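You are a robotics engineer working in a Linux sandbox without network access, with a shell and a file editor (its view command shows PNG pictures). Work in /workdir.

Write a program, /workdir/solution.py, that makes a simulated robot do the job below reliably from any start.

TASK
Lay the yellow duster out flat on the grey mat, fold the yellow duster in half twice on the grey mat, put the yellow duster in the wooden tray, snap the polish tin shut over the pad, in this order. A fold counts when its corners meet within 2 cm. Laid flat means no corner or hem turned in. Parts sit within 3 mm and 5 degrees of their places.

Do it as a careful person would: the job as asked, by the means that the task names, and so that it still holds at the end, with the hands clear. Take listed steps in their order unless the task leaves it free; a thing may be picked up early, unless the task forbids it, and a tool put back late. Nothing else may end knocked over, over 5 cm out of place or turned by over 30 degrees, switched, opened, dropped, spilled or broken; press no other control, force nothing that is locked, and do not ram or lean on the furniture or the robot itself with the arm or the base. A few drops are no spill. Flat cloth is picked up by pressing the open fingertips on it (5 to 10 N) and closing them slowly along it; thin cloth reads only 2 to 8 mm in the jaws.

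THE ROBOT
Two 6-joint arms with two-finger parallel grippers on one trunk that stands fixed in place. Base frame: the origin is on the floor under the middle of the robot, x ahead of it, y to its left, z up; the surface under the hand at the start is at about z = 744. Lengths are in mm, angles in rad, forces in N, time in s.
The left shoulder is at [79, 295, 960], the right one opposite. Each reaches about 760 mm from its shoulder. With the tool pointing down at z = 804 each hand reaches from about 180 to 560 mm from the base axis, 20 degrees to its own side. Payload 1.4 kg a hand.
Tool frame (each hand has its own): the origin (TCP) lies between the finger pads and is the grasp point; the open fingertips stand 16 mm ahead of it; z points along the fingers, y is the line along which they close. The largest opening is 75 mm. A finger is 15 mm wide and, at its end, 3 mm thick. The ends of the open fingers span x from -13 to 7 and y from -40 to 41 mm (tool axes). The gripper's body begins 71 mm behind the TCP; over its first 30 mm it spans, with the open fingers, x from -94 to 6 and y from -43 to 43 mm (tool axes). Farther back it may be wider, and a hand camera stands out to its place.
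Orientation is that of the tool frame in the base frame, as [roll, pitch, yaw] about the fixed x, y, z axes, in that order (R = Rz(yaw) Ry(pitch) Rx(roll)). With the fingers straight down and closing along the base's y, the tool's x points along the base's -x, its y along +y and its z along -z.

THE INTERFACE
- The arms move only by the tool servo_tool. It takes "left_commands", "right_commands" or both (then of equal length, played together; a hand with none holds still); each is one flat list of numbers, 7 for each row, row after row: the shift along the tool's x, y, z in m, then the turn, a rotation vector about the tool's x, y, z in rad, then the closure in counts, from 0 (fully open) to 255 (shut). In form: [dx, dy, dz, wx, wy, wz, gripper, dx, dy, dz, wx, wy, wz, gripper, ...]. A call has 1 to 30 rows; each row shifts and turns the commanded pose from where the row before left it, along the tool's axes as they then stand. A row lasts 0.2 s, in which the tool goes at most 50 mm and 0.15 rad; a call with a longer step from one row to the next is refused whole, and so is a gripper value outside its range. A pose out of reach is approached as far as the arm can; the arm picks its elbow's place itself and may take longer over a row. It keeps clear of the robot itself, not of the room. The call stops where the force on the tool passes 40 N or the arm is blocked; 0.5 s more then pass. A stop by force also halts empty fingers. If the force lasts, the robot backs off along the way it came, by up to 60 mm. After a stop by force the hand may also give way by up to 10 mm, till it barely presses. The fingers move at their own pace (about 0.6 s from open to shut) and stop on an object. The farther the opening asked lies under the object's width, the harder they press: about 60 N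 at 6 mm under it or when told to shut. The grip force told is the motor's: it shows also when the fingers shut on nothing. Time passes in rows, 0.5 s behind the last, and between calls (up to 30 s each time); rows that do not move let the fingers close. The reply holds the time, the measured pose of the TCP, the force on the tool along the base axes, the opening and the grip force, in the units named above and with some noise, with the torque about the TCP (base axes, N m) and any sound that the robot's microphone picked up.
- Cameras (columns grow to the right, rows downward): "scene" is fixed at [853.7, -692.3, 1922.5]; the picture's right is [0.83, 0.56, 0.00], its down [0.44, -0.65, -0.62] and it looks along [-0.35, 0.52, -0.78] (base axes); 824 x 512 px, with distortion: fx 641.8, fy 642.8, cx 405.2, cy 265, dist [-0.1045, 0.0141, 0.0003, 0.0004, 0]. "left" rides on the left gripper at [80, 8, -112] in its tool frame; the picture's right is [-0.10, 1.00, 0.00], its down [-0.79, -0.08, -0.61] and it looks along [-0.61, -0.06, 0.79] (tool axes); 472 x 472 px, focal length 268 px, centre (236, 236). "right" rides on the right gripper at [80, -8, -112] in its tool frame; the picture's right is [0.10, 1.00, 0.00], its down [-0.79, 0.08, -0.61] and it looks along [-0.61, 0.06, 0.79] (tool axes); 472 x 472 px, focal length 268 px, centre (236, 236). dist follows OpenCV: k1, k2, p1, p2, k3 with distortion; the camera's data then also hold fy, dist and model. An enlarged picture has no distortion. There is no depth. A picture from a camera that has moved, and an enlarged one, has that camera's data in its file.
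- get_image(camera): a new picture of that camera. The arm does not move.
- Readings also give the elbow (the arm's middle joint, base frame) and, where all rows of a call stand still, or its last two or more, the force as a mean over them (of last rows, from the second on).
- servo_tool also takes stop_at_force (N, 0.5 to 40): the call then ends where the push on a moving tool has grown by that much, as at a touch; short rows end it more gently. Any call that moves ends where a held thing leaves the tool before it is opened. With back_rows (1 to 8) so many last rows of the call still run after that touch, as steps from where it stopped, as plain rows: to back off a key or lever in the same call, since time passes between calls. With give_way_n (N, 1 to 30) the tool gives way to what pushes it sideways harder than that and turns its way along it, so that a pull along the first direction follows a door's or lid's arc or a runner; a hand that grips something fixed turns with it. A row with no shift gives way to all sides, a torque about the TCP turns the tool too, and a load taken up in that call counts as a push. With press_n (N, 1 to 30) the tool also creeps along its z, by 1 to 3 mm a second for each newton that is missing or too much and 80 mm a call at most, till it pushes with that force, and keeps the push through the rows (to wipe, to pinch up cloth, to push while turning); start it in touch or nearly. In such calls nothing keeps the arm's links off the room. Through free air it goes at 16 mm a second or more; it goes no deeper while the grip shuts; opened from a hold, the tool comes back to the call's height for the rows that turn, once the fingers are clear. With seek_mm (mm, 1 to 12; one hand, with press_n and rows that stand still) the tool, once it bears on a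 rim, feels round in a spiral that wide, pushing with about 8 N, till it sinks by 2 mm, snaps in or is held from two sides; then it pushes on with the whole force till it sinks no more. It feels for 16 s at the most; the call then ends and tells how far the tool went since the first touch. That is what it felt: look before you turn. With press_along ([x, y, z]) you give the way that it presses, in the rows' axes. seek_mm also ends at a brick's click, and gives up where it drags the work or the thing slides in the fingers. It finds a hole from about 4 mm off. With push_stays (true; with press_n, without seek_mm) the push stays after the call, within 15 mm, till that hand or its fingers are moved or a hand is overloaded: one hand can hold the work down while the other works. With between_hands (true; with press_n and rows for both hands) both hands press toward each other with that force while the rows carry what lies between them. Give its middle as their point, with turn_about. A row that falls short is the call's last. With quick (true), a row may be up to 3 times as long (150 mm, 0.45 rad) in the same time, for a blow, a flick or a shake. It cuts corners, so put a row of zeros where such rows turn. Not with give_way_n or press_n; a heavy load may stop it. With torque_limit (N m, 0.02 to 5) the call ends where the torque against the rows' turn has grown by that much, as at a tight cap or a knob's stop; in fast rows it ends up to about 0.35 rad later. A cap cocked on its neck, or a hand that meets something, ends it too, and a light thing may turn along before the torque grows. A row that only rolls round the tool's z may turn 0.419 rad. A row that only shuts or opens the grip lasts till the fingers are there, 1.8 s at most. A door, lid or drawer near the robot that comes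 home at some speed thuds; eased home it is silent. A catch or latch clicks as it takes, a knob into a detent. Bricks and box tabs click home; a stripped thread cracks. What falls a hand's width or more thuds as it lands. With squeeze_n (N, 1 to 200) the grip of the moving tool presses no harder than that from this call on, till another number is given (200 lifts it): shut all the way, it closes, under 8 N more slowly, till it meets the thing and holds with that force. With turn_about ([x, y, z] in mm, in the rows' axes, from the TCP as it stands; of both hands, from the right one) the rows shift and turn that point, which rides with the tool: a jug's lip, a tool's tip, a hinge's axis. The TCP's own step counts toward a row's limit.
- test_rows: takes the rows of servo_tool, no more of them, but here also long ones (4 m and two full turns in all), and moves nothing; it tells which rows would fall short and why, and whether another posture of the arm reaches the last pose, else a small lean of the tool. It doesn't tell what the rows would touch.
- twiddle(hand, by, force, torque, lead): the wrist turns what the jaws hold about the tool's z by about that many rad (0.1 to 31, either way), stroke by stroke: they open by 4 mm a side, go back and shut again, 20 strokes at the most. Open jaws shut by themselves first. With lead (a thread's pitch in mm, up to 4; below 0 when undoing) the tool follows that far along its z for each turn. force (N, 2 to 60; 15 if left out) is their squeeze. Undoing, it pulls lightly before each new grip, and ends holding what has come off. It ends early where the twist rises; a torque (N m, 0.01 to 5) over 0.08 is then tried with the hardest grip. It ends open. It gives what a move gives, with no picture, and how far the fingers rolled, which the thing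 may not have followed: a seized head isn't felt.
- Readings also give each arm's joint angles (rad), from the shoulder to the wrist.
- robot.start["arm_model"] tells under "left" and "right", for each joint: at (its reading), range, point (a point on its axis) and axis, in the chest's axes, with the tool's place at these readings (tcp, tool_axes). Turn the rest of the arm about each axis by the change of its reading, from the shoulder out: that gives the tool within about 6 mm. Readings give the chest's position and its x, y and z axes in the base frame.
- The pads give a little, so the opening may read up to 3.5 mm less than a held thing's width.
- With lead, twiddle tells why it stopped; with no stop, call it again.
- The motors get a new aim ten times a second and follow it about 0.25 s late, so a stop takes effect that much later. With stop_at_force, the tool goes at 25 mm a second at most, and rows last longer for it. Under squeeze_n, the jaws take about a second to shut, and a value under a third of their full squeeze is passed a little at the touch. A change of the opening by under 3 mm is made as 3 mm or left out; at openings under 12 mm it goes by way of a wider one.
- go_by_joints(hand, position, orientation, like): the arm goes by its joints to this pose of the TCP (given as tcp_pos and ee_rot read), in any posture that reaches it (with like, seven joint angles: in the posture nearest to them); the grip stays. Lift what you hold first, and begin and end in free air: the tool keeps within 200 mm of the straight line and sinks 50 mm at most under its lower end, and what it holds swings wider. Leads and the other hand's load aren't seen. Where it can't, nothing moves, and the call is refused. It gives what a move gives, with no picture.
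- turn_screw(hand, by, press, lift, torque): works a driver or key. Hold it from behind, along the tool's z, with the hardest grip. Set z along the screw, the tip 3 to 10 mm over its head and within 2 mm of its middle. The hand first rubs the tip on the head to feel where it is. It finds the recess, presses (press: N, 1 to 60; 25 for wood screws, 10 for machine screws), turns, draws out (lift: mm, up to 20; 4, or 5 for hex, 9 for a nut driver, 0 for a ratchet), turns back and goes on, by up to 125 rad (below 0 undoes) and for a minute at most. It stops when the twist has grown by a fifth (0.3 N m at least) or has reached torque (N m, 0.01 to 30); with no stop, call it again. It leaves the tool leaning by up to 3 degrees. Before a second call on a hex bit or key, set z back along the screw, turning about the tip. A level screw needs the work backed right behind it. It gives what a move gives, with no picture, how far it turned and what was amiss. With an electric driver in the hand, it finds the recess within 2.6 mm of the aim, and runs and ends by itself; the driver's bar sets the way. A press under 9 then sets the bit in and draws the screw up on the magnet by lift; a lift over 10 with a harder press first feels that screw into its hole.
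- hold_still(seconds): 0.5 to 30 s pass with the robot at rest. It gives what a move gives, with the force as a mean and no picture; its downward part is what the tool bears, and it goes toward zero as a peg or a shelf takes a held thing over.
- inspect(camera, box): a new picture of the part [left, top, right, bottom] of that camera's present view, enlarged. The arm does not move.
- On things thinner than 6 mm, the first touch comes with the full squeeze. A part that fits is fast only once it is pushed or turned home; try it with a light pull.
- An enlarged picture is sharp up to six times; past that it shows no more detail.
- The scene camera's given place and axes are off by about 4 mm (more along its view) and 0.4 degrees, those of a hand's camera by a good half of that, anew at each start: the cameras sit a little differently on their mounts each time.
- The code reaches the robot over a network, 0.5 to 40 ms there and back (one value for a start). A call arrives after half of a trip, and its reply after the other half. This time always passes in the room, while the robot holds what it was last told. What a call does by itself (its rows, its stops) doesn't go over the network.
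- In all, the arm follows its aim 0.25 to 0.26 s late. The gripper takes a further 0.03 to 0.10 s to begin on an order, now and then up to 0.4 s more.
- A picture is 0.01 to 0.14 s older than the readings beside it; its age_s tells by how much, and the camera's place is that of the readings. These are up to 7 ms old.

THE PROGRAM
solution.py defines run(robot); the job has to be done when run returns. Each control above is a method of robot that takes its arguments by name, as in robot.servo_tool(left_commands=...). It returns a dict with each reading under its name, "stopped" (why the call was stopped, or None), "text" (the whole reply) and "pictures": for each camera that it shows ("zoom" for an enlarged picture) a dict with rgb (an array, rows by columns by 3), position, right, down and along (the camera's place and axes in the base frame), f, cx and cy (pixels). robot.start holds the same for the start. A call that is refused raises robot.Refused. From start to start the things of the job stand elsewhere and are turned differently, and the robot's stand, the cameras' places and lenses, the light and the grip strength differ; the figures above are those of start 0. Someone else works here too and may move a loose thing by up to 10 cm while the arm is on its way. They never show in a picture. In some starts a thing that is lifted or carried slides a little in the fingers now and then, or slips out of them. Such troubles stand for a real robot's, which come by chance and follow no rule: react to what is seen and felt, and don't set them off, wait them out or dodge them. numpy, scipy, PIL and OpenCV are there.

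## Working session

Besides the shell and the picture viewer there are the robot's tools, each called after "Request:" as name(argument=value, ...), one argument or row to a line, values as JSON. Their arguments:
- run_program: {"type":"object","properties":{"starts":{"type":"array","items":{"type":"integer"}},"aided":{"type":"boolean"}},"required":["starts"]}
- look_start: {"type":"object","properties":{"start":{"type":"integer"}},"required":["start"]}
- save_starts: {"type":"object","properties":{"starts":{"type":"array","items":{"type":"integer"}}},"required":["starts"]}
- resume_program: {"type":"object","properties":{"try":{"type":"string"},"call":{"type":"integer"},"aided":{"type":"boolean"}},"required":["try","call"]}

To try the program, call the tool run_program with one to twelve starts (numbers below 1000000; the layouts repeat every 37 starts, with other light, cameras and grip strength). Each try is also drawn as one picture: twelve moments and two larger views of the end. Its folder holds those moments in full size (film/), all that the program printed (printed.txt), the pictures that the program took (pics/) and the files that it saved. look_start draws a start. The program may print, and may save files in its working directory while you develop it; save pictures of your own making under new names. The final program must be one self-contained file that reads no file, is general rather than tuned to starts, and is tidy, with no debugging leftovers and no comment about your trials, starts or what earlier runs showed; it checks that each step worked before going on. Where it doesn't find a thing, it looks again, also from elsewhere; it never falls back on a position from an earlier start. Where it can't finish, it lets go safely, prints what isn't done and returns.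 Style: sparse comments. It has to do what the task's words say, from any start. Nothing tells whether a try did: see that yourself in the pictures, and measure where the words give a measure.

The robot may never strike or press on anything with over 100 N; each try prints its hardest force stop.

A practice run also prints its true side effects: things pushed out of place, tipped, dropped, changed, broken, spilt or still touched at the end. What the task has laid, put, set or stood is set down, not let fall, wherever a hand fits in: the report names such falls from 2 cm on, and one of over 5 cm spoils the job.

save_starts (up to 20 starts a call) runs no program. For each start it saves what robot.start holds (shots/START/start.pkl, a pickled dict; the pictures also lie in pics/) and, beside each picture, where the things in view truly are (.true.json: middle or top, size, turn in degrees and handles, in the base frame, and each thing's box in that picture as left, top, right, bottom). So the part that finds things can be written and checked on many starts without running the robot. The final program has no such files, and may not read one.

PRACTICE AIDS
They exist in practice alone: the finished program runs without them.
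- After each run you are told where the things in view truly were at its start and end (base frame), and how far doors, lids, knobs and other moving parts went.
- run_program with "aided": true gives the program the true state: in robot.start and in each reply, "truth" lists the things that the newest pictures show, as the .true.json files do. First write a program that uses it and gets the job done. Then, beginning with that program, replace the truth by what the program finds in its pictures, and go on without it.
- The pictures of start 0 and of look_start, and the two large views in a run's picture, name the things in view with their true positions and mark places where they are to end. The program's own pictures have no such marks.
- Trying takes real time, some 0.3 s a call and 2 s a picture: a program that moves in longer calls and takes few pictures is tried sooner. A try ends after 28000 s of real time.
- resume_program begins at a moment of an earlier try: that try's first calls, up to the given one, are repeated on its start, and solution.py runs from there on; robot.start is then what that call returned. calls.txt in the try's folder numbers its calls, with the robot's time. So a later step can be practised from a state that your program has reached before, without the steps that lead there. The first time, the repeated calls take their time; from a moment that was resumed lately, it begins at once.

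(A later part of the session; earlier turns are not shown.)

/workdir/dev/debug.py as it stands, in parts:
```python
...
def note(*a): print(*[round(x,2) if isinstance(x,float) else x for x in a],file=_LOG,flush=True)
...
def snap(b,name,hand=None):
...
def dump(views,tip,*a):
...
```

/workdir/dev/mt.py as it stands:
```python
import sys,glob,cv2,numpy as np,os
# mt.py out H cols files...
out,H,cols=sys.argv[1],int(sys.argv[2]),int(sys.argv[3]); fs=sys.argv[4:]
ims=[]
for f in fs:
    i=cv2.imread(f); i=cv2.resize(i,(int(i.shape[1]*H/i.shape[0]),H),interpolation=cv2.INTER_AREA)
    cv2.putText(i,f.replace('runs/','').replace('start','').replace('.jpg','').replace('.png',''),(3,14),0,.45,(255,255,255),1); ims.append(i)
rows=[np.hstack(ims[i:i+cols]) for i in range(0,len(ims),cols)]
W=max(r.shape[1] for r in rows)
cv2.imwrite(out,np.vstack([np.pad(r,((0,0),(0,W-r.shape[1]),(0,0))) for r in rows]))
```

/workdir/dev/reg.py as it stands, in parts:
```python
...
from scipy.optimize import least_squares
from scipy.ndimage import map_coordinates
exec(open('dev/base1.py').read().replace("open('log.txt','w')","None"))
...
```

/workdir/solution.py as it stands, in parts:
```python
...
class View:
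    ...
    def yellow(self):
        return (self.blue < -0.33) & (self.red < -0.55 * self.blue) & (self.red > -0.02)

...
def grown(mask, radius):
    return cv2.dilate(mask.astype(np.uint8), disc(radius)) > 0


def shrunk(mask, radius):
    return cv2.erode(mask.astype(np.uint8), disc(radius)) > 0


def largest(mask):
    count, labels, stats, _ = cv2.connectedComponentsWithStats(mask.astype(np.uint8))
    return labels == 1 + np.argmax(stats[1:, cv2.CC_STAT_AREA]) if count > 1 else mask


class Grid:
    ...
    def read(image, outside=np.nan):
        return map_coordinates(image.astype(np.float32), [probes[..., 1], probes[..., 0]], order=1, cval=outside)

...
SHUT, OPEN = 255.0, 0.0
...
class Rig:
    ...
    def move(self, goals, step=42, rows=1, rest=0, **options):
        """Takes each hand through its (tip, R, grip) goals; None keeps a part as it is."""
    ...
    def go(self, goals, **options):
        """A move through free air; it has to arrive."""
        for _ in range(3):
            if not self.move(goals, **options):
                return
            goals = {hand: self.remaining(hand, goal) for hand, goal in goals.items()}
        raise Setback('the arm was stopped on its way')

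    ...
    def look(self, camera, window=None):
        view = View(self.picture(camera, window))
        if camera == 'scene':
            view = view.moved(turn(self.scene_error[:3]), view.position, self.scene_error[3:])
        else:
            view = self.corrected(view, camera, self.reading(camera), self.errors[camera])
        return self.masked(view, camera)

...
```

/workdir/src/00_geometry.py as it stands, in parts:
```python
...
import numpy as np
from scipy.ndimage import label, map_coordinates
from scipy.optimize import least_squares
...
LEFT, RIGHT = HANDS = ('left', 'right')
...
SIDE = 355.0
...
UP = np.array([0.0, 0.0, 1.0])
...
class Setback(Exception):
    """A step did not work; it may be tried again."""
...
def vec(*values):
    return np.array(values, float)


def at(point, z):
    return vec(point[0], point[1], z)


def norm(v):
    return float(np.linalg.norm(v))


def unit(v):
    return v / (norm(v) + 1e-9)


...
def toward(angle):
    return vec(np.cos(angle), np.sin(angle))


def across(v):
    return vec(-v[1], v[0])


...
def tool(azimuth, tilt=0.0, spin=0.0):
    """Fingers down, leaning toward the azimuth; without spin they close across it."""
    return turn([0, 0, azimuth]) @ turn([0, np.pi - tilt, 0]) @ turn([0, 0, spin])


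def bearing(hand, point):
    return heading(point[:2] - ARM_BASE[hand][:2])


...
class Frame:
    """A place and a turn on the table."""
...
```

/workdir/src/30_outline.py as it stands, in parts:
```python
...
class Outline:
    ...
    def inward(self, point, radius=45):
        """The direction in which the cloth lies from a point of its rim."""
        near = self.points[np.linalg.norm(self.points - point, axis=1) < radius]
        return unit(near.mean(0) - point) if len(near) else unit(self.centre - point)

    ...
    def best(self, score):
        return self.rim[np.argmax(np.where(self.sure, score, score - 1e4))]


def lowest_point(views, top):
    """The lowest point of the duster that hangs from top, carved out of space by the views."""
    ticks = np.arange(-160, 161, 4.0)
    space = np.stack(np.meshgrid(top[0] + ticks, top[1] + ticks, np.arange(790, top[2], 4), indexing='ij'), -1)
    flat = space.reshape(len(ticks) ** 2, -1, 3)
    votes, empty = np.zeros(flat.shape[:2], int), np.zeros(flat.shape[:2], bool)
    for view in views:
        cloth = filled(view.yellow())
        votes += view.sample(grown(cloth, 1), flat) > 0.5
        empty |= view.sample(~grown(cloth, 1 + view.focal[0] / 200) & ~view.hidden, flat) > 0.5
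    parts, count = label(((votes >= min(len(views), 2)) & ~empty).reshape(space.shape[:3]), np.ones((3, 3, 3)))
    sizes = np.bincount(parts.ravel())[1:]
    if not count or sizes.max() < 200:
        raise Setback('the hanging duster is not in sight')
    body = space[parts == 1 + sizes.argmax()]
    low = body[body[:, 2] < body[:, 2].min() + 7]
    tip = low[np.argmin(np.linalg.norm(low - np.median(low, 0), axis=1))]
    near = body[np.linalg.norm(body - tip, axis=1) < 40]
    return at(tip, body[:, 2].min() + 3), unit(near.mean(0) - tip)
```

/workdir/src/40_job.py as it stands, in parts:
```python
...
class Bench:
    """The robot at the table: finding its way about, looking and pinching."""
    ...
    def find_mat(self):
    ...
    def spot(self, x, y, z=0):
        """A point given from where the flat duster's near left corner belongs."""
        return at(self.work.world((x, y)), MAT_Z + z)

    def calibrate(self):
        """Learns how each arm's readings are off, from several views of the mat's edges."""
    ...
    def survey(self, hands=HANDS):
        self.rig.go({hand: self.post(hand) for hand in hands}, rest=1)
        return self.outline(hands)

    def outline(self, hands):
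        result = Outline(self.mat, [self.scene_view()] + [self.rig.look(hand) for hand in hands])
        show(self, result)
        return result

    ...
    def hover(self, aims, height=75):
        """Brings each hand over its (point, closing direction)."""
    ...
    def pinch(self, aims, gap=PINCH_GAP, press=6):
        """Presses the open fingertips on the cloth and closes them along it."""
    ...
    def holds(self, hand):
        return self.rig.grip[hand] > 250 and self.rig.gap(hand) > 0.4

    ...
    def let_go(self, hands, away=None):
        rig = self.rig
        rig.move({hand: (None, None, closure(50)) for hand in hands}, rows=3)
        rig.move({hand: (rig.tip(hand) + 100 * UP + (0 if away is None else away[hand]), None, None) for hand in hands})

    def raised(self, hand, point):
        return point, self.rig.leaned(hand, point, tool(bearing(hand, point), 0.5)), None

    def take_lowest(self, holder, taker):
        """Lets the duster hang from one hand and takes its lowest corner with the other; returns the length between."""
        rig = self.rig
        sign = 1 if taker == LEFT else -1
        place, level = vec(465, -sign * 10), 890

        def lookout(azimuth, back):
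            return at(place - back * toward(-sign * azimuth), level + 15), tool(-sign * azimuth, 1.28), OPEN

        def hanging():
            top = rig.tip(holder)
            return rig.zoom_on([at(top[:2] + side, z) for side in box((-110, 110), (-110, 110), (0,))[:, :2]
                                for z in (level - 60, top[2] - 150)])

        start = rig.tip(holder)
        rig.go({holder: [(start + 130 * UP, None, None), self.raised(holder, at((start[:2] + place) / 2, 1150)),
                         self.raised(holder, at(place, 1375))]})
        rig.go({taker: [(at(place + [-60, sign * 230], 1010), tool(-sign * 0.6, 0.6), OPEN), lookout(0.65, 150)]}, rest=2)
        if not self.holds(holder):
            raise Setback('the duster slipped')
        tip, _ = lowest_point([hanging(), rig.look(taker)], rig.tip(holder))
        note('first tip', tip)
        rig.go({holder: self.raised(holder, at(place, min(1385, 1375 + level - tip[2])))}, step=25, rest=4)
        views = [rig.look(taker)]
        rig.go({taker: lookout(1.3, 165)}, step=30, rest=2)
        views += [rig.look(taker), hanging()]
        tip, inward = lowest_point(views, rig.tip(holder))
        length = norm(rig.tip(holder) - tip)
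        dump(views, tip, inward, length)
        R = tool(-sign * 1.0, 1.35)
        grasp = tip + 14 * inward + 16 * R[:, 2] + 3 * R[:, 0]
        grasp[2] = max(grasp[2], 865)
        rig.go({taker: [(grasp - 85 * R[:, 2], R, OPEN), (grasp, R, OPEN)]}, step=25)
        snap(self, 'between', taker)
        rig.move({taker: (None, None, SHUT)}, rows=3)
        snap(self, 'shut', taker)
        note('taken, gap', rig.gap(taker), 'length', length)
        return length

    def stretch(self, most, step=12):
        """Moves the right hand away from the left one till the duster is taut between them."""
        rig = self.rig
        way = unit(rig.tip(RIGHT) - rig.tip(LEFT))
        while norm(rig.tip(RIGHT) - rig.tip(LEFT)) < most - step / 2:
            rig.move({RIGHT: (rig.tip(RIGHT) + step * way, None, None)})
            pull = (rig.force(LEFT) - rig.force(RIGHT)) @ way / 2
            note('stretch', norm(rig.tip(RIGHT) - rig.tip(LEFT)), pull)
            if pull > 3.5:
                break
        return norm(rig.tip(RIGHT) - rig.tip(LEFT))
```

View /workdir/view/a.jpg

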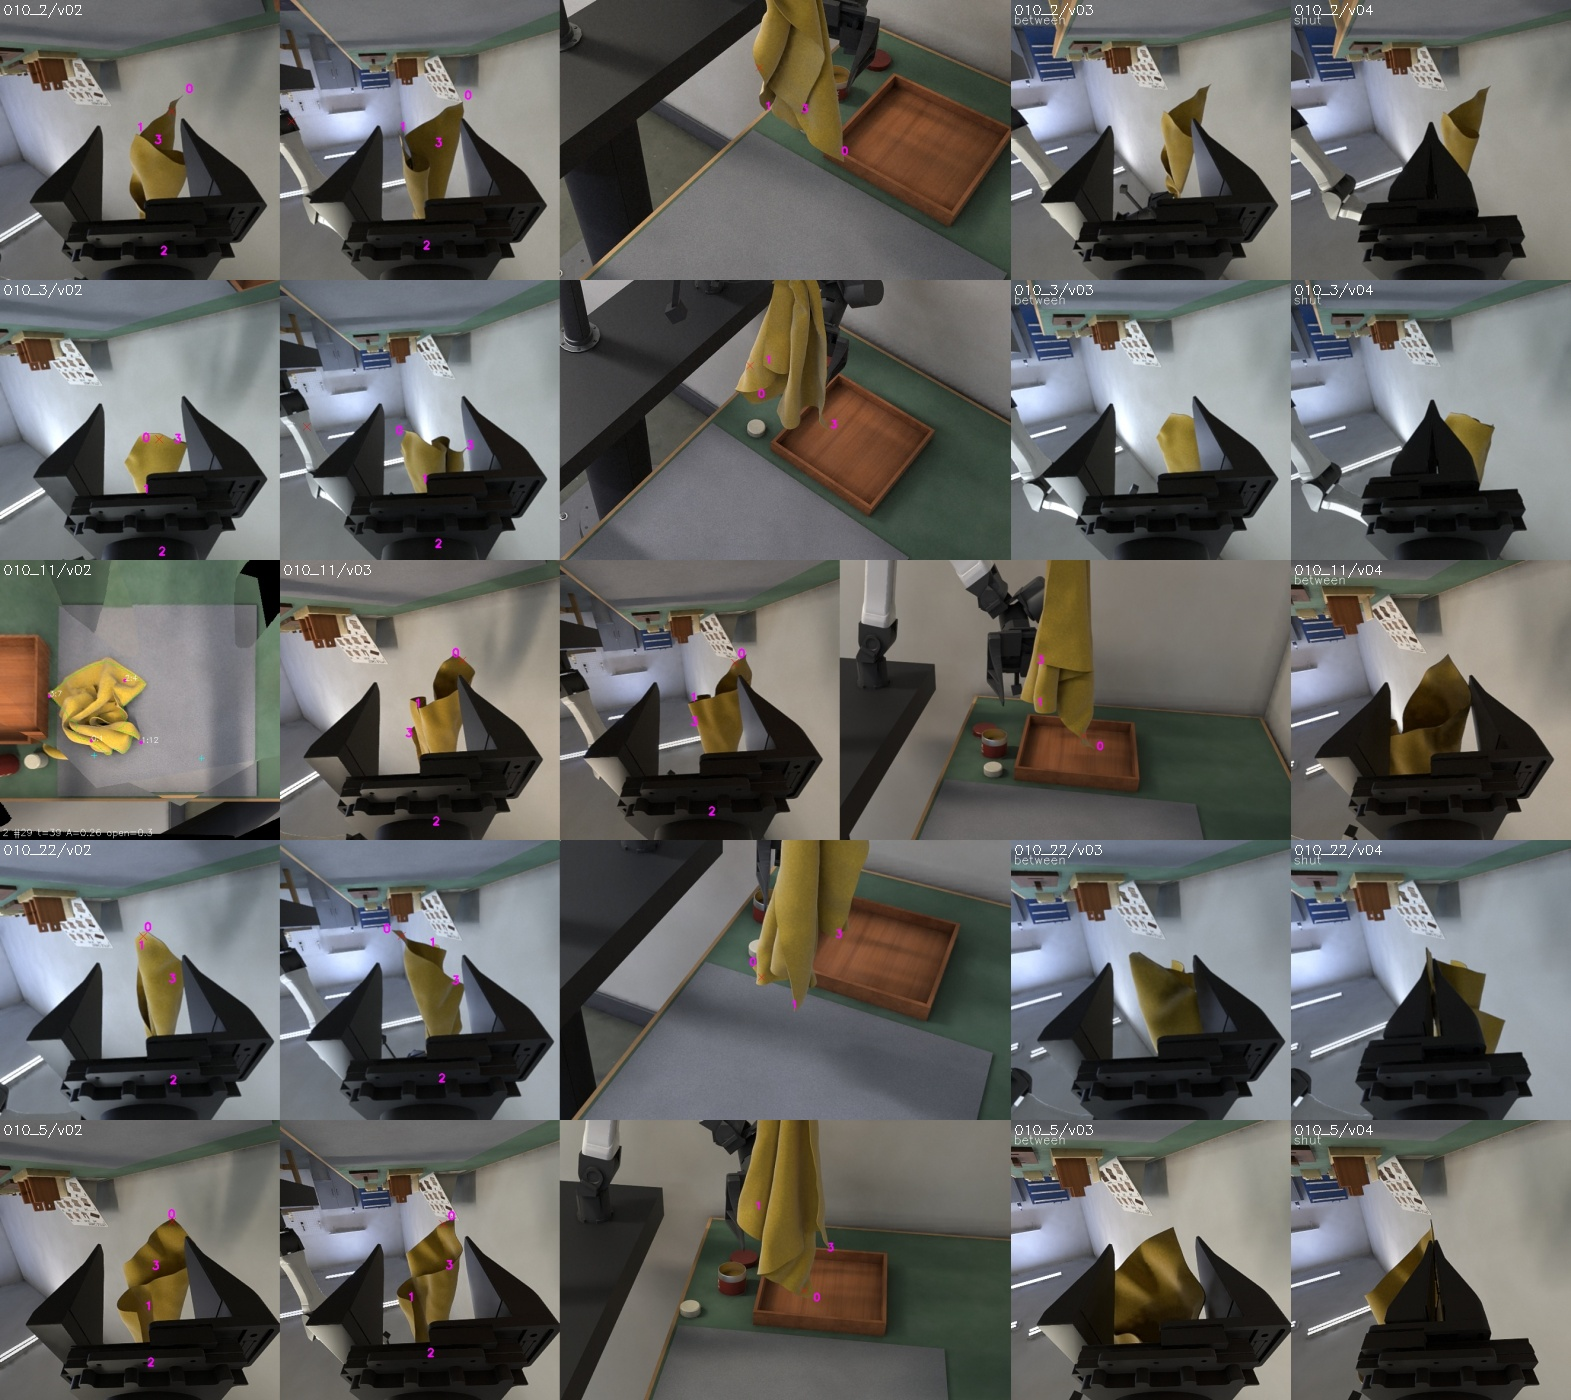

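```bash
cd /workdir; for s in 11 22 5; do echo == $s; grep -E "SNAP|VIEW|pressed" runs/010_start$s/log.txt | tail -n +3| cut -c1-220; done;  python3 dev/mt.py view/a.jpg 400 4 runs/010_start11/v0{6,7,8}.jpg runs/010_start5/v0{5,6,7}.jpg runs/010_start22/v{05,06,07,08,09,10}.jpg
```

```text
== 11
VIEW 2 #29 t=39 A=0.26 corners [[390, 36, 745], [386, -88, 756], [542, -47, 748], [502, 142, 751]] open 0.3 top 817.0
pressed right [529.9 -84.9 741. ] aim [529.9 -85.1]
SNAP 4 between corners [[534, 5, 904], [436, -23, 987], [445, -8, 1335], [436, -60, 1067]] open 0.08 top 1335.0 [512.   28.8 916. ] [ 466.8   -9.6 1310.8]
SNAP 5 shut corners [[526, -1, 901], [440, -10, 986], [444, -8, 1335], [432, -57, 1067]] open 0.07 top 1335.0 [513.6  28.6 917.4] [ 466.7   -9.5 1310.7]
SNAP 6 taut corners [[561, 28, 1056], [590, -50, 965], [593, -331, 1125], [615, -172, 917]] open 0.15 top 1162.0 [ 591.4   44.3 1086. ] [ 594.3 -349.8 1093.7]
VIEW 7 #63 t=90 A=0.35 corners [[284, 34, 745], [366, -53, 745], [342, -321, 777], [444, -173, 751]] open 0.32 top 830.0
VIEW 8 #66 t=93 A=0.35 corners [[284, 34, 745], [366, -53, 745], [342, -321, 777], [444, -173, 751]] open 0.32 top 829.0
pressed right [ 422.2 -169.4  741.8] aim [ 423.3 -169.7]
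== 22
SNAP 3 between corners [[400, 40, 876], [495, -50, 924], [464, 31, 1242], [515, 6, 1000]] open 0.09 top 1242.0 [436.8  10.9 894.2] [ 467.1   -6.5 1183.2]
SNAP 4 shut corners [[404, 46, 872], [494, -49, 924], [464, 31, 1242], [520, 10, 1001]] open 0.07 top 1242.0 [438.7  11.3 894.8] [ 467.1   -6.5 1183.2]
SNAP 5 taut corners [[540, 62, 1085], [575, -90, 872], [623, -245, 1141], [602, -132, 936]] open 0.11 top 1153.0 [ 591.4   43.8 1090.9] [ 591.9 -263.3 1084.3]
VIEW 6 #52 t=71 A=0.28 corners [[253, 71, 794], [453, -112, 745], [356, -210, 751], [408, -138, 774]] open 0.3 top 813.0
VIEW 7 #55 t=74 A=0.29 corners [[253, 71, 794], [453, -112, 745], [356, -210, 751], [408, -138, 774]] open 0.29 top 813.0
pressed right [ 440.7 -104.   742.3] aim [ 441.4 -105. ]
SNAP 8 taut corners [[542, 59, 1108], [605, -222, 1099], [570, -152, 812], [508, -143, 1001]] open 0.11 top 1180.0 [ 592.9   42.3 1117.7] [ 592.9 -214.3 1124. ]
VIEW 9 #70 t=101 A=0.34 corners [[309, 80, 749], [312, -238, 762], [519, -153, 745], [306, -162, 745]] open 0.39 top 792.0
SNAP 10 end corners [[309, 80, 749], [312, -238, 762], [519, -153, 745], [306, -162, 745]] open 0.39 top 792.0 [ 279.5   51.  1078. ] [ 325.1 -239.5 1065.8]
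== 5
SNAP 3 between corners [[506, 14, 904], [408, 15, 1056], [448, -26, 1282], [522, -45, 1032]] open 0.1 top 1336.0 [492.2  19.6 914.9] [ 466.4   -8.3 1308. ]
SNAP 4 shut corners [[488, 6, 895], [408, 25, 1056], [448, -26, 1282], [522, -48, 1032]] open 0.09 top 1336.0 [494.1  19.5 915.1] [ 466.4   -8.3 1308. ]
SNAP 5 taut corners [[575, 23, 1076], [577, -104, 983], [559, -382, 1076], [597, -160, 880]] open 0.1 top 1176.0 [ 594.3   42.6 1091.5] [ 591.  -369.5 1089.8]
VIEW 6 #52 t=68 A=0.40 corners [[269, 55, 757], [334, -97, 745], [310, -394, 768], [484, -154, 749]] open 0.38 top 828.0
VIEW 7 #55 t=71 A=0.39 corners [[269, 55, 757], [334, -97, 745], [310, -394, 768], [484, -154, 749]] open 0.38 top 828.0
pressed right [ 470.  -145.7  739.7] aim [ 469.2 -145.8]
```

View /workdir/view/a.jpg

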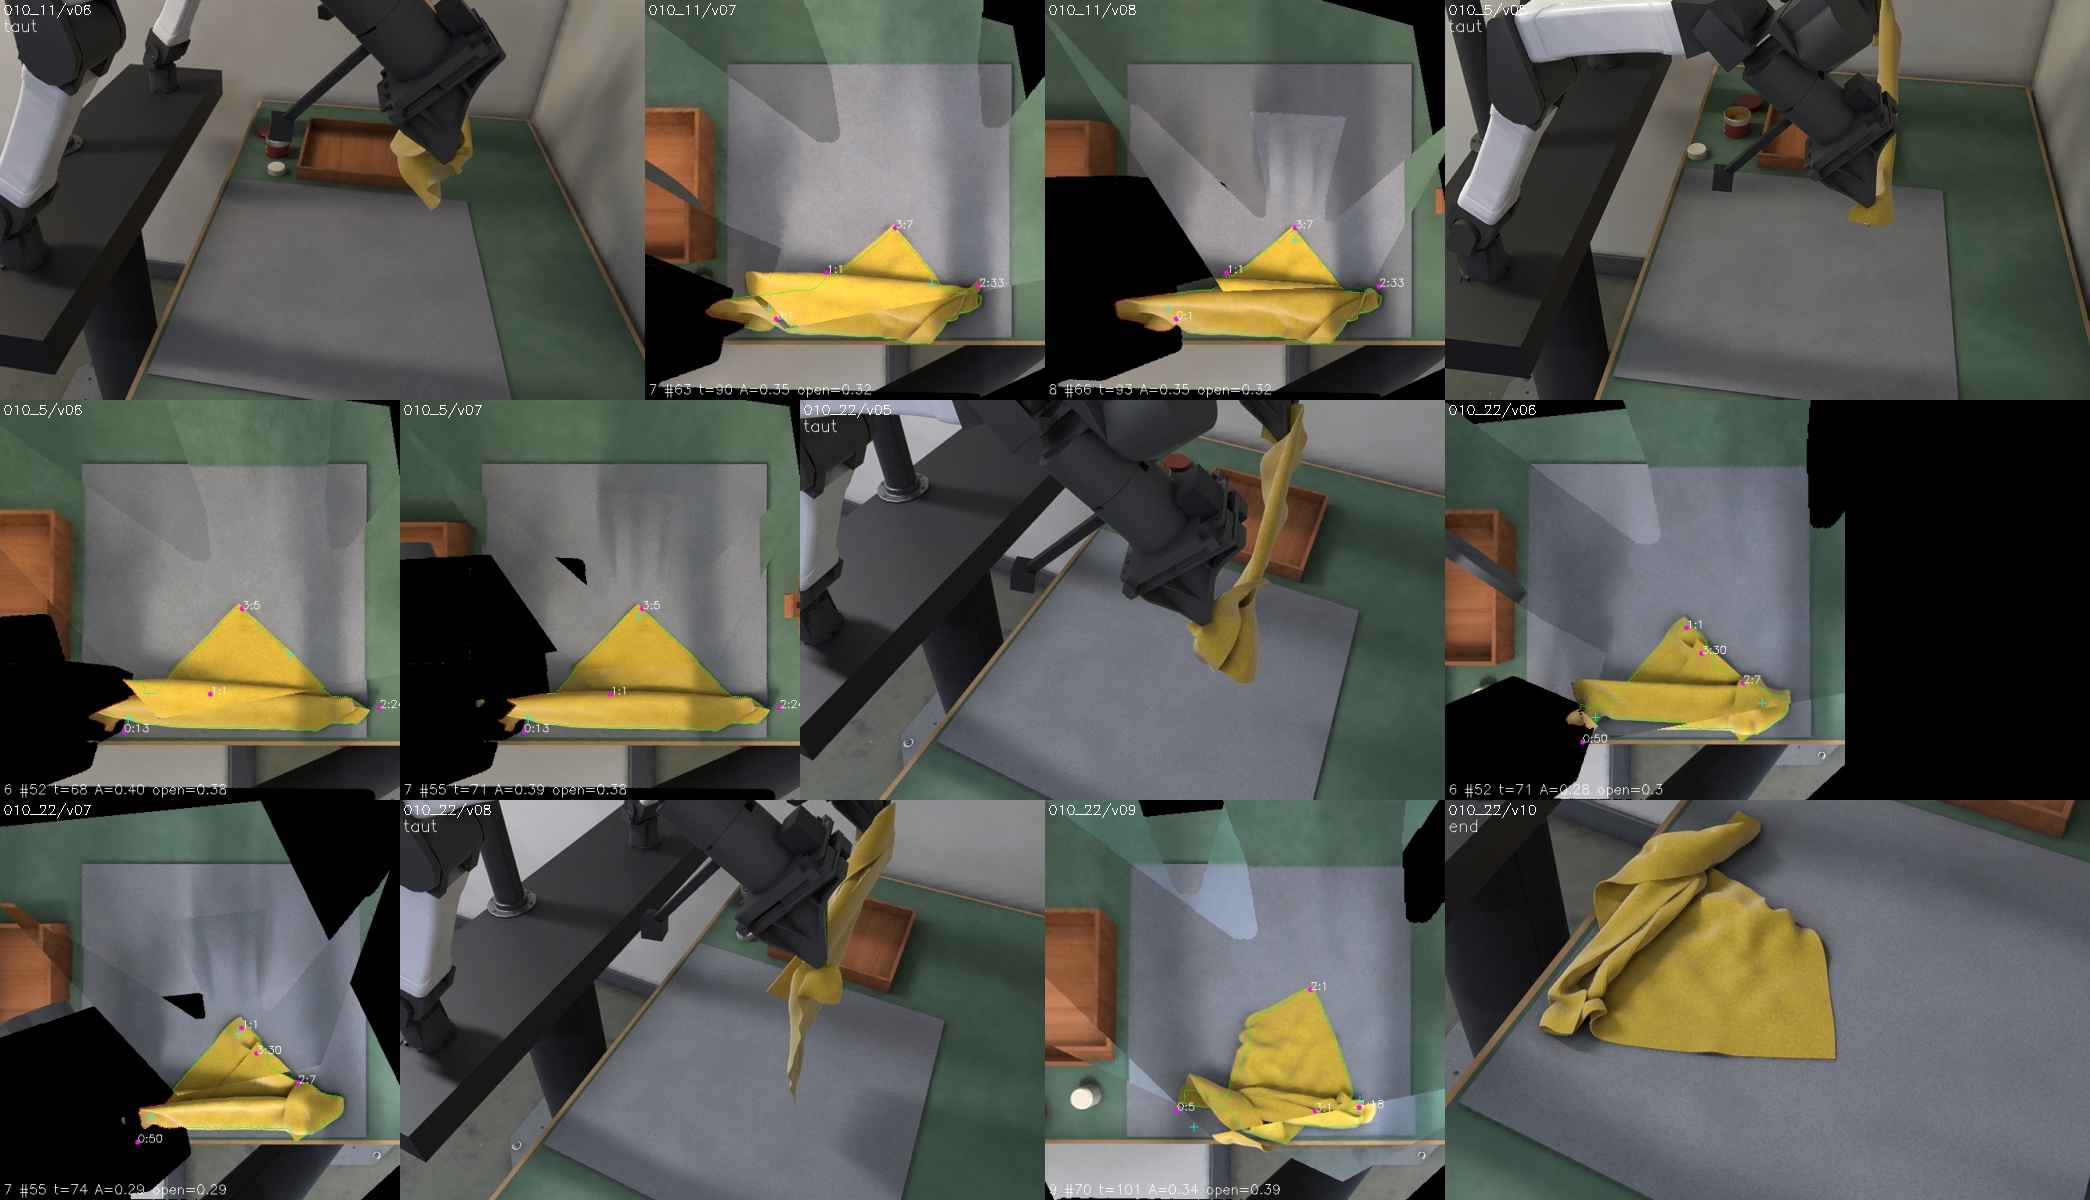

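```bash
cd /workdir; ls runs/010_start5/pics | tr '\n' ' '; tail -12 runs/010_start5/calls.txt | cut -c1-150; ls runs/010_start5/pics/*.png | tail -1; python3 dev/mt.py view/a.jpg 800 2 $(ls runs/010_start5/pics/*right*.png | tail -1) runs/010_start22/v10.jpg
```

```text
000_left.json 000_left.png 000_right.json 000_right.png 000_scene.json 000_scene.png 001_scene.json 001_scene.png 003_left.json 003_left.png 004_right.json 004_right.png 007_left.json 007_left.png 008_right.json 008_right.png 010_left.json 010_left.png 011_right.json 011_right.png 013_left.json 013_left.png 014_right.json 014_right.png 017_zoom.json 017_zoom.png 018_left.json 018_left.png 019_right.json 019_right.png 031_zoom.json 031_zoom.png 032_left.json 032_left.png 034_left.json 034_left.png 036_left.json 036_left.png 037_zoom.json 037_zoom.png 040_left.json 040_left.png 042_left.json 042_left.png 054_zoom.json 054_zoom.png 060_zoom.json 060_zoom.png 061_right.json 061_right.png 064_zoom.json 064_zoom.png 065_right.json 065_right.png 48 64.9 s servo_tool
49 66.0 s servo_tool
50 68.0 s servo_tool
51 68.0 s inspect
52 68.1 s get_image
53 70.6 s servo_tool
54 70.6 s inspect
55 70.7 s get_image
56 71.9 s servo_tool
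57 72.8 s servo_tool
58 74.4 s servo_tool
59 77.7 s servo_tool
runs/010_start5/pics/065_right.png
```

View /workdir/view/a.jpg

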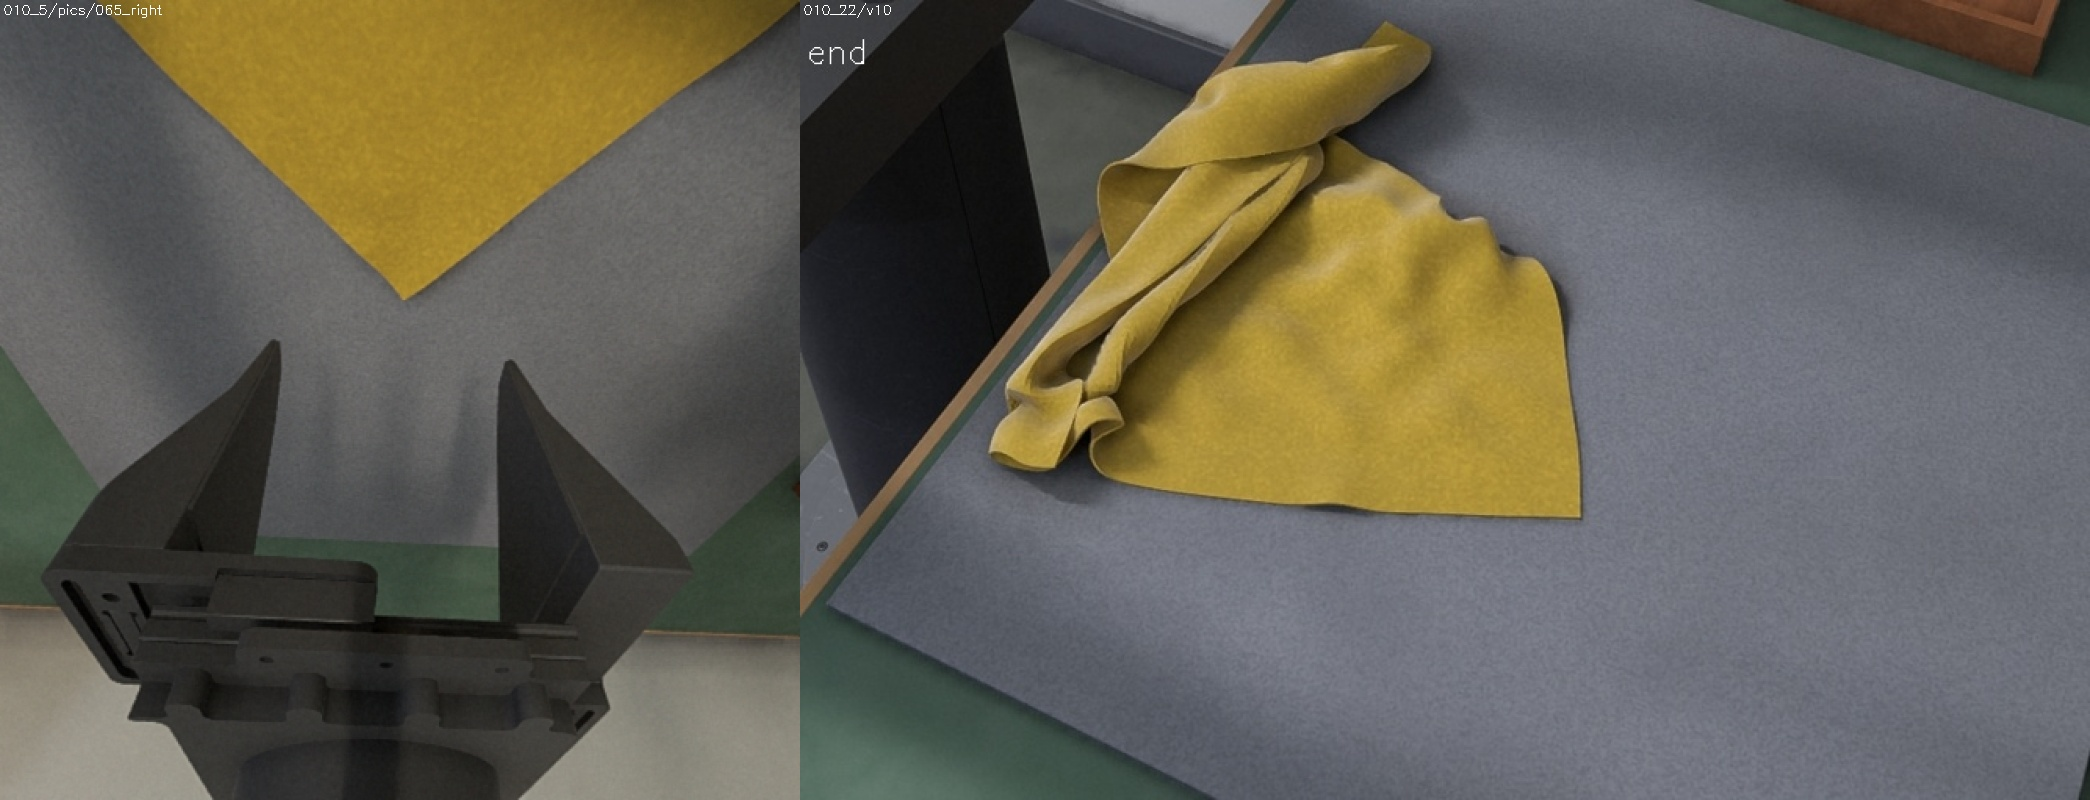

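```bash
cd /workdir && python3 - <<'EOF'
s=open('src/00_geometry.py').read()
s=s.replace("from scipy.ndimage import label, map_coordinates","from scipy.ndimage import map_coordinates")
open('src/00_geometry.py','w').write(s)
s=open('src/30_outline.py').read()
s=s[:s.index('def lowest_point')]+'''def lowest_ray(view, top):
    """The line of sight to the lowest point of the duster that hangs from top, if that is in sight."""
    rows, columns = np.nonzero(largest(grown(shrunk(view.yellow(), 1), 1)) & view.yellow())
    if len(rows) < 300:
        return None
    rays = view.rays(np.c_[columns, rows])
    rays /= np.linalg.norm(rays[:, :2], axis=1, keepdims=True)
    lowest = rays[rays[:, 2] < rays[:, 2].min() + 0.006].mean(0)
    return lowest if lowest[:2] @ unit((top - view.position)[:2]) > 0.8 else None


def meeting_point(origins, rays):
    """The point nearest to all lines of sight, and how far it is from them at most."""
    normals = [np.eye(3) - np.outer(unit(ray), unit(ray)) for ray in rays]
    point = np.linalg.lstsq(np.vstack(normals), np.concatenate([n @ o for n, o in zip(normals, origins)]), rcond=None)[0]
    return point, max(norm(n @ (point - o)) for n, o in zip(normals, origins))


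'''
open('src/30_outline.py','w').write(s)
s=open('src/40_job.py').read()
i=s.index('    def take_lowest'); j=s.index('    def stretch')
s=s[:i]+'''    def take_lowest(self, holder, taker):
        """Lets the duster hang from one hand and takes its lowest corner with the other; returns the length between."""
        rig = self.rig
        sign = 1 if taker == LEFT else -1
        place, level = vec(465, -sign * 10), 890
        views, rays = [], []

        def lookout(azimuth, back):
            return at(place - back * toward(-sign * azimuth), level + 35), tool(-sign * azimuth, 1.28), OPEN

        def sight():
            views.append(rig.look(taker))
            rays.append(lowest_ray(views[-1], rig.tip(holder)))
            return rays[-1] is not None

        start = rig.tip(holder)
        rig.go({holder: [(start + 130 * UP, None, None), self.raised(holder, at((start[:2] + place) / 2, 1150)),
                         self.raised(holder, at(place, 1370))]})
        rig.go({taker: [(at(place + [-60, sign * 230], 1010), tool(-sign * 0.6, 0.6), OPEN), lookout(0.6, 140)]}, rest=2)
        for _ in range(4):
            top = rig.tip(holder)
            if not self.holds(holder) or top[2] < level + 170:
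                raise Setback('the duster does not hang from the hand')
            drop = 110
            if sight():
                drop = (views[-1].position + rays[-1] * norm((top - views[-1].position)[:2]))[2] - level
            note('drop', drop)
            if drop < 25:
                break
            rig.go({holder: self.raised(holder, at(place, top[2] - min(drop, 170)))}, step=30, rest=3)
        rig.go({taker: lookout(1.35, 160)}, step=30, rest=2)
        if not sight() or rays[-2] is None:
            raise Setback('the hanging duster is not in sight')
        tip, miss = meeting_point([view.position for view in views[-2:]], rays[-2:])
        dump(views[-2:], tip, miss)
        if norm(tip[:2] - place) > 150:
            raise Setback('the lowest corner is not clear')
        R = tool(-sign * 1.0, 1.35)
        aim = 10 * UP + 14 * R[:, 2] + 3 * R[:, 0]
        rig.go({taker: (tip + aim - 80 * R[:, 2], R, OPEN)}, step=30, rest=1)
        if sight():
            closer, miss = meeting_point([view.position for view in views[-3:]], rays[-3:])
            dump(views[-1:], closer, miss)
            tip = closer if norm(closer - tip) < 30 else tip
        length = norm(rig.tip(holder) - tip)
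        rig.go({taker: (tip + aim, R, OPEN)}, step=25)
        snap(self, 'between', taker)
        rig.move({taker: (None, None, SHUT)}, rows=3)
        snap(self, 'shut', taker)
        note('taken, gap', rig.gap(taker), 'length', length)
        return length

'''+s[j:]
open('src/40_job.py','w').write(s)
s=open('dev/debug.py').read()
s+='''def ready(robot):
    b=Bench(robot); rig=b.rig; key=str(np.round(rig.scene.position,1).tolist())
    if key in CALIB and robot.start.get('time_s',0)>1:
        c=CALIB[key]; rig.errors={h:np.array(c[h]) for h in HANDS}; rig.scene_error=np.array(c['scene']); b.mat=Frame(*c['mat']); b.work=Frame(*c['work'])
    else: b.find_mat(); b.calibrate()
    open('calib.txt','w').write(repr({key:dict({h:rig.errors[h].tolist() for h in HANDS},scene=rig.scene_error.tolist(),mat=(b.mat.origin.tolist(),b.mat.yaw),work=(b.work.origin.tolist(),b.work.yaw))}))
    return b
'''
open('dev/debug.py','w').write(s)
EOF
cat > dev/build.sh <<'EOF'
#!/bin/sh
cd /workdir; cat src/*.py dev/debug.py $@ > solution.py
python3 - >> solution.py <<'E'
import glob
C={}
for f in sorted(glob.glob('/workdir/runs/*/calib.txt')): C.update(eval(open(f).read()))
print('CALIB='+repr(C))
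E
python3 -m py_compile solution.py
EOF
cat > dev/x3.py <<'EOF'
def main(robot):
    b=ready(robot); rig=b.rig; W=b.work
    o=b.survey()
    def first(o):
        p=o.best(o.rim@unit(-W.y-0.0*W.x)); d=o.inward(p); return p+18*d,across(d)
    for k in range(3):
        rig.go({LEFT:(vec(350,300,1000),tool(0,.2),OPEN)})
        aim=first(o); b.hover({RIGHT:aim}); b.pinch({RIGHT:aim},gap=36)
        if b.holds(RIGHT): break
        b.let_go([RIGHT]); o=b.survey()
    ell=b.take_lowest(RIGHT,LEFT)
    if not b.holds(LEFT): return
    def lay(D,H,xn):
        hi={LEFT:b.spot(300,-10,H),RIGHT:b.spot(300,-10-D+20,H)}
        hi={h:at((min(p[0],640),p[1]),p[2]) for h,p in hi.items()}
        mid={h:(rig.tip(h)+hi[h])/2+(vec(0,30,0) if h==LEFT else vec(0,-30,0))*(abs(rig.tip(LEFT)[2]-rig.tip(RIGHT)[2])>100) for h in HANDS}
        rig.go({h:[(mid[h],None,None),b.raised(h,hi[h])] for h in HANDS})
        D=b.stretch(min(D+70,450))-8; snap(b,'taut')
        return D
    D=lay(min(ell-20,440),345,0)
    pts=lambda x,z:{LEFT:b.spot(x,-10,z),RIGHT:b.spot(x,-10-D,z)}
    H=min(345,.8*SIDE+10)
    rig.go({h:[(pts(290,H)[h],None,None),(pts(20,H-220)[h],tool(bearing(h,pts(0,0)[h])/2,.3),None),(pts(0,25)[h],tool(bearing(h,pts(0,0)[h])/2,.1),None)] for h in HANDS})
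    b.let_go([RIGHT]); o=b.survey([RIGHT])
    for name,gap,depth,alongb in (('a',22,20,0),('c',30,20,1),('b',32,28,0),('d',44,35,0)):
        def far(o):
            p=o.best(o.rim@W.x); d=o.inward(p); return p+depth*d,d if alongb else across(d)
        aim=far(o); b.hover({RIGHT:aim}); o=b.outline([RIGHT]); aim=far(o); b.pinch({RIGHT:aim},gap=gap); note('VARIANT',name,rig.gap(RIGHT))
        snap(b,'pinch '+name,RIGHT)
        if b.holds(RIGHT): break
        b.let_go([RIGHT])
    rig.go({h:(rig.tip(h)+100*UP,None,None) for h in HANDS})
    D=lay(290,375,0)
    rig.go({h:[(pts(10,12)[h],tool(bearing(h,pts(0,0)[h])/2,.1),None)] for h in HANDS})
    b.let_go(HANDS); b.survey(); snap(b,'end')
EOF
dev/build.sh dev/x3.py
```

```text
(no output)
```

Request:
run_program(
  starts=[2,3,11,22,0,5],
  aided=true,
)

```text
start 2: the program ran to its end; ended at 116 s after 87 calls; force stops 0; side effects: none; picture: runs/011_start2/film.png
truly, at the start (base frame, mm): yellow duster middle [457.0, -2.0, 767.0], its own corners [[429.0, 36.0, 748.0], [360.0, -41.0, 756.0], [452.0, -18.0, 803.0], [579.0, 76.0, 747.0]], 26% lying open; grey mat top [545.0, -125.0, 744.0], turned -90.0 degrees; wooden tray top [560.0, 270.0, 746.0], turned -90.0 degrees; polish tin middle [365.0, 301.0, 763.0], turned 13.0 degrees; round pad middle [383.0, 193.0, 748.0], turned -48.0 degrees; polish tin lid middle [382.0, 429.0, 746.0], turned 132.0 degrees; wooden tray middle [560.0, 270.0, 755.0], turned -90.0 degrees
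truly, at the end (base frame, mm): yellow duster middle [382.0, -65.0, 755.0], its own corners [[348.0, 58.0, 746.0], [350.0, -280.0, 760.0], [480.0, -6.0, 745.0], [352.0, -38.0, 755.0]], 30% lying open; grey mat top [545.0, -125.0, 744.0], turned -90.0 degrees; wooden tray top [560.0, 270.0, 746.0], turned -90.0 degrees; polish tin middle [365.0, 301.0, 763.0], turned 13.0 degrees; round pad middle [383.0, 193.0, 748.0], turned -48.0 degrees; polish tin lid middle [382.0, 429.0, 746.0], turned 132.0 degrees; left chest side middle [545.0, -505.0, 813.0], turned -90.0 degrees

start 3: the program ran to its end; ended at 44 s after 36 calls; force stops 0; side effects: wax cloth is still touched; picture: runs/011_start3/film.png
truly, at the start (base frame, mm): yellow duster middle [429.0, -57.0, 765.0], its own corners [[398.0, -18.0, 746.0], [331.0, -108.0, 746.0], [433.0, -54.0, 776.0], [549.0, -18.0, 746.0]], 25% lying open; grey mat top [495.0, -175.0, 744.0], turned -90.0 degrees; wooden tray top [510.0, 220.0, 746.0], turned -90.0 degrees; polish tin middle [269.0, 237.0, 763.0], turned -148.0 degrees; round pad middle [338.0, 120.0, 748.0], turned 163.0 degrees; polish tin lid middle [333.0, 366.0, 746.0], turned 95.0 degrees; wooden tray middle [510.0, 220.0, 755.0], turned -90.0 degrees
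truly, at the end (base frame, mm): yellow duster middle [466.0, 7.0, 1063.0], its own corners [[415.0, 2.0, 863.0], [437.0, -32.0, 1046.0], [433.0, 21.0, 1244.0], [521.0, 1.0, 911.0]], 9% lying open; grey mat top [495.0, -175.0, 744.0], turned -90.0 degrees; wooden tray top [510.0, 220.0, 746.0], turned -90.0 degrees; polish tin middle [269.0, 237.0, 763.0], turned -148.0 degrees; round pad middle [338.0, 120.0, 748.0], turned 163.0 degrees; polish tin lid middle [333.0, 366.0, 746.0], turned 95.0 degrees; wooden tray middle [510.0, 220.0, 755.0], turned -90.0 degrees

start 11: the program ran to its end; ended at 46 s after 36 calls; force stops 0; side effects: wax cloth is still touched; picture: runs/011_start11/film.png
truly, at the start (base frame, mm): yellow duster middle [444.0, 9.0, 766.0], its own corners [[390.0, 36.0, 745.0], [386.0, -88.0, 756.0], [537.0, -45.0, 748.0], [502.0, 141.0, 751.0]], 30% lying open; grey mat top [495.0, -125.0, 744.0], turned -90.0 degrees; wooden tray top [510.0, 270.0, 746.0], turned -90.0 degrees; polish tin middle [335.0, 248.0, 763.0], turned -85.0 degrees; round pad middle [345.0, 169.0, 748.0], turned -10.0 degrees; polish tin lid middle [300.0, 336.0, 746.0], turned 73.0 degrees; wooden tray middle [510.0, 270.0, 755.0], turned -90.0 degrees
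truly, at the end (base frame, mm): yellow duster middle [468.0, -6.0, 1104.0], its own corners [[492.0, 47.0, 886.0], [461.0, -61.0, 996.0], [441.0, -9.0, 1308.0], [463.0, 50.0, 1055.0]], 9% lying open; grey mat top [495.0, -125.0, 744.0], turned -90.0 degrees; wooden tray top [510.0, 270.0, 746.0], turned -90.0 degrees; polish tin middle [335.0, 248.0, 763.0], turned -85.0 degrees; round pad middle [345.0, 169.0, 748.0], turned -10.0 degrees; polish tin lid middle [300.0, 336.0, 746.0], turned 73.0 degrees; wooden tray middle [510.0, 270.0, 755.0], turned -90.0 degrees

start 22: the program ran to its end; ended at 107 s after 83 calls; force stops 0; side effects: none; picture: runs/011_start22/film.png
truly, at the start (base frame, mm): yellow duster middle [405.0, 46.0, 766.0], its own corners [[365.0, 88.0, 745.0], [310.0, -8.0, 748.0], [454.0, 45.0, 778.0], [524.0, 104.0, 745.0]], 25% lying open; grey mat top [495.0, -75.0, 744.0], turned -90.0 degrees; wooden tray top [510.0, 320.0, 746.0], turned -90.0 degrees; polish tin middle [299.0, 344.0, 763.0], turned -150.0 degrees; round pad middle [328.0, 240.0, 748.0], turned -9.0 degrees; polish tin lid middle [304.0, 447.0, 746.0], turned -121.0 degrees; wooden tray middle [510.0, 320.0, 755.0], turned -90.0 degrees
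truly, at the end (base frame, mm): yellow duster middle [371.0, -71.0, 756.0], its own corners [[317.0, 49.0, 745.0], [313.0, -246.0, 745.0], [549.0, -165.0, 745.0], [457.0, 32.0, 747.0]], 43% lying open; grey mat top [495.0, -75.0, 744.0], turned -90.0 degrees; wooden tray top [510.0, 320.0, 746.0], turned -90.0 degrees; polish tin middle [299.0, 344.0, 763.0], turned -150.0 degrees; round pad middle [328.0, 240.0, 748.0], turned -9.0 degrees; polish tin lid middle [304.0, 447.0, 746.0], turned -121.0 degrees; left chest side middle [495.0, -455.0, 813.0], turned -90.0 degrees; chest cover board middle [345.0, -515.0, 757.0], turned -90.0 degrees; chest partition middle [495.0, -515.0, 796.0], turned -90.0 degrees

start 0: the program ran to its end; ended at 124 s after 88 calls; force stops 0; side effects: none; picture: runs/011_start0/film.png
truly, at the start (base frame, mm): yellow duster middle [376.0, 24.0, 762.0], its own corners [[350.0, 71.0, 746.0], [274.0, -15.0, 731.0], [392.0, 24.0, 775.0], [497.0, 88.0, 741.0]], 29% lying open; grey mat top [545.0, -175.0, 744.0], turned -90.0 degrees; wooden tray top [560.0, 220.0, 746.0], turned -90.0 degrees; polish tin middle [387.0, 241.0, 763.0], turned -81.0 degrees; round pad middle [351.0, 147.0, 748.0], turned 101.0 degrees; polish tin lid middle [346.0, 335.0, 746.0], turned -28.0 degrees; wooden tray middle [560.0, 220.0, 755.0], turned -90.0 degrees
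truly, at the end (base frame, mm): yellow duster middle [383.0, -85.0, 759.0], its own corners [[354.0, 42.0, 745.0], [392.0, 29.0, 774.0], [477.0, -101.0, 745.0], [342.0, -282.0, 745.0]], 38% lying open; grey mat top [545.0, -175.0, 744.0], turned -90.0 degrees; wooden tray top [560.0, 220.0, 746.0], turned -90.0 degrees; polish tin middle [387.0, 241.0, 763.0], turned -81.0 degrees; round pad middle [351.0, 147.0, 748.0], turned 101.0 degrees; polish tin lid middle [346.0, 335.0, 746.0], turned -28.0 degrees

start 5: the program ran to its end; ended at 103 s after 86 calls; force stops 0; side effects: none; picture: runs/011_start5/film.png
truly, at the start (base frame, mm): yellow duster middle [335.0, 16.0, 763.0], its own corners [[310.0, 67.0, 745.0], [239.0, -24.0, 745.0], [318.0, -130.0, 769.0], [449.0, 93.0, 749.0]], 32% lying open; grey mat top [495.0, -125.0, 744.0], turned -90.0 degrees; wooden tray top [510.0, 270.0, 746.0], turned -90.0 degrees; polish tin middle [334.0, 260.0, 763.0], turned -91.0 degrees; round pad middle [269.0, 171.0, 748.0], turned -172.0 degrees; polish tin lid middle [342.0, 363.0, 746.0], turned -3.0 degrees; wooden tray middle [510.0, 270.0, 755.0], turned -90.0 degrees
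truly, at the end (base frame, mm): yellow duster middle [360.0, -118.0, 753.0], its own corners [[344.0, 24.0, 747.0], [436.0, 4.0, 767.0], [533.0, -233.0, 746.0], [308.0, -309.0, 745.0]], 48% lying open; grey mat top [495.0, -125.0, 744.0], turned -90.0 degrees; wooden tray top [510.0, 270.0, 746.0], turned -90.0 degrees; round pad middle [269.0, 171.0, 748.0], turned -172.0 degrees; left chest side middle [495.0, -505.0, 813.0], turned -90.0 degrees; chest partition middle [495.0, -565.0, 796.0], turned -90.0 degrees; chest cover board middle [345.0, -565.0, 757.0], turned -90.0 degrees; chest backboard middle [576.0, -565.0, 789.0], turned -90.0 degrees; board holder middle [520.0, -565.0, 751.0], turned -90.0 degrees
```

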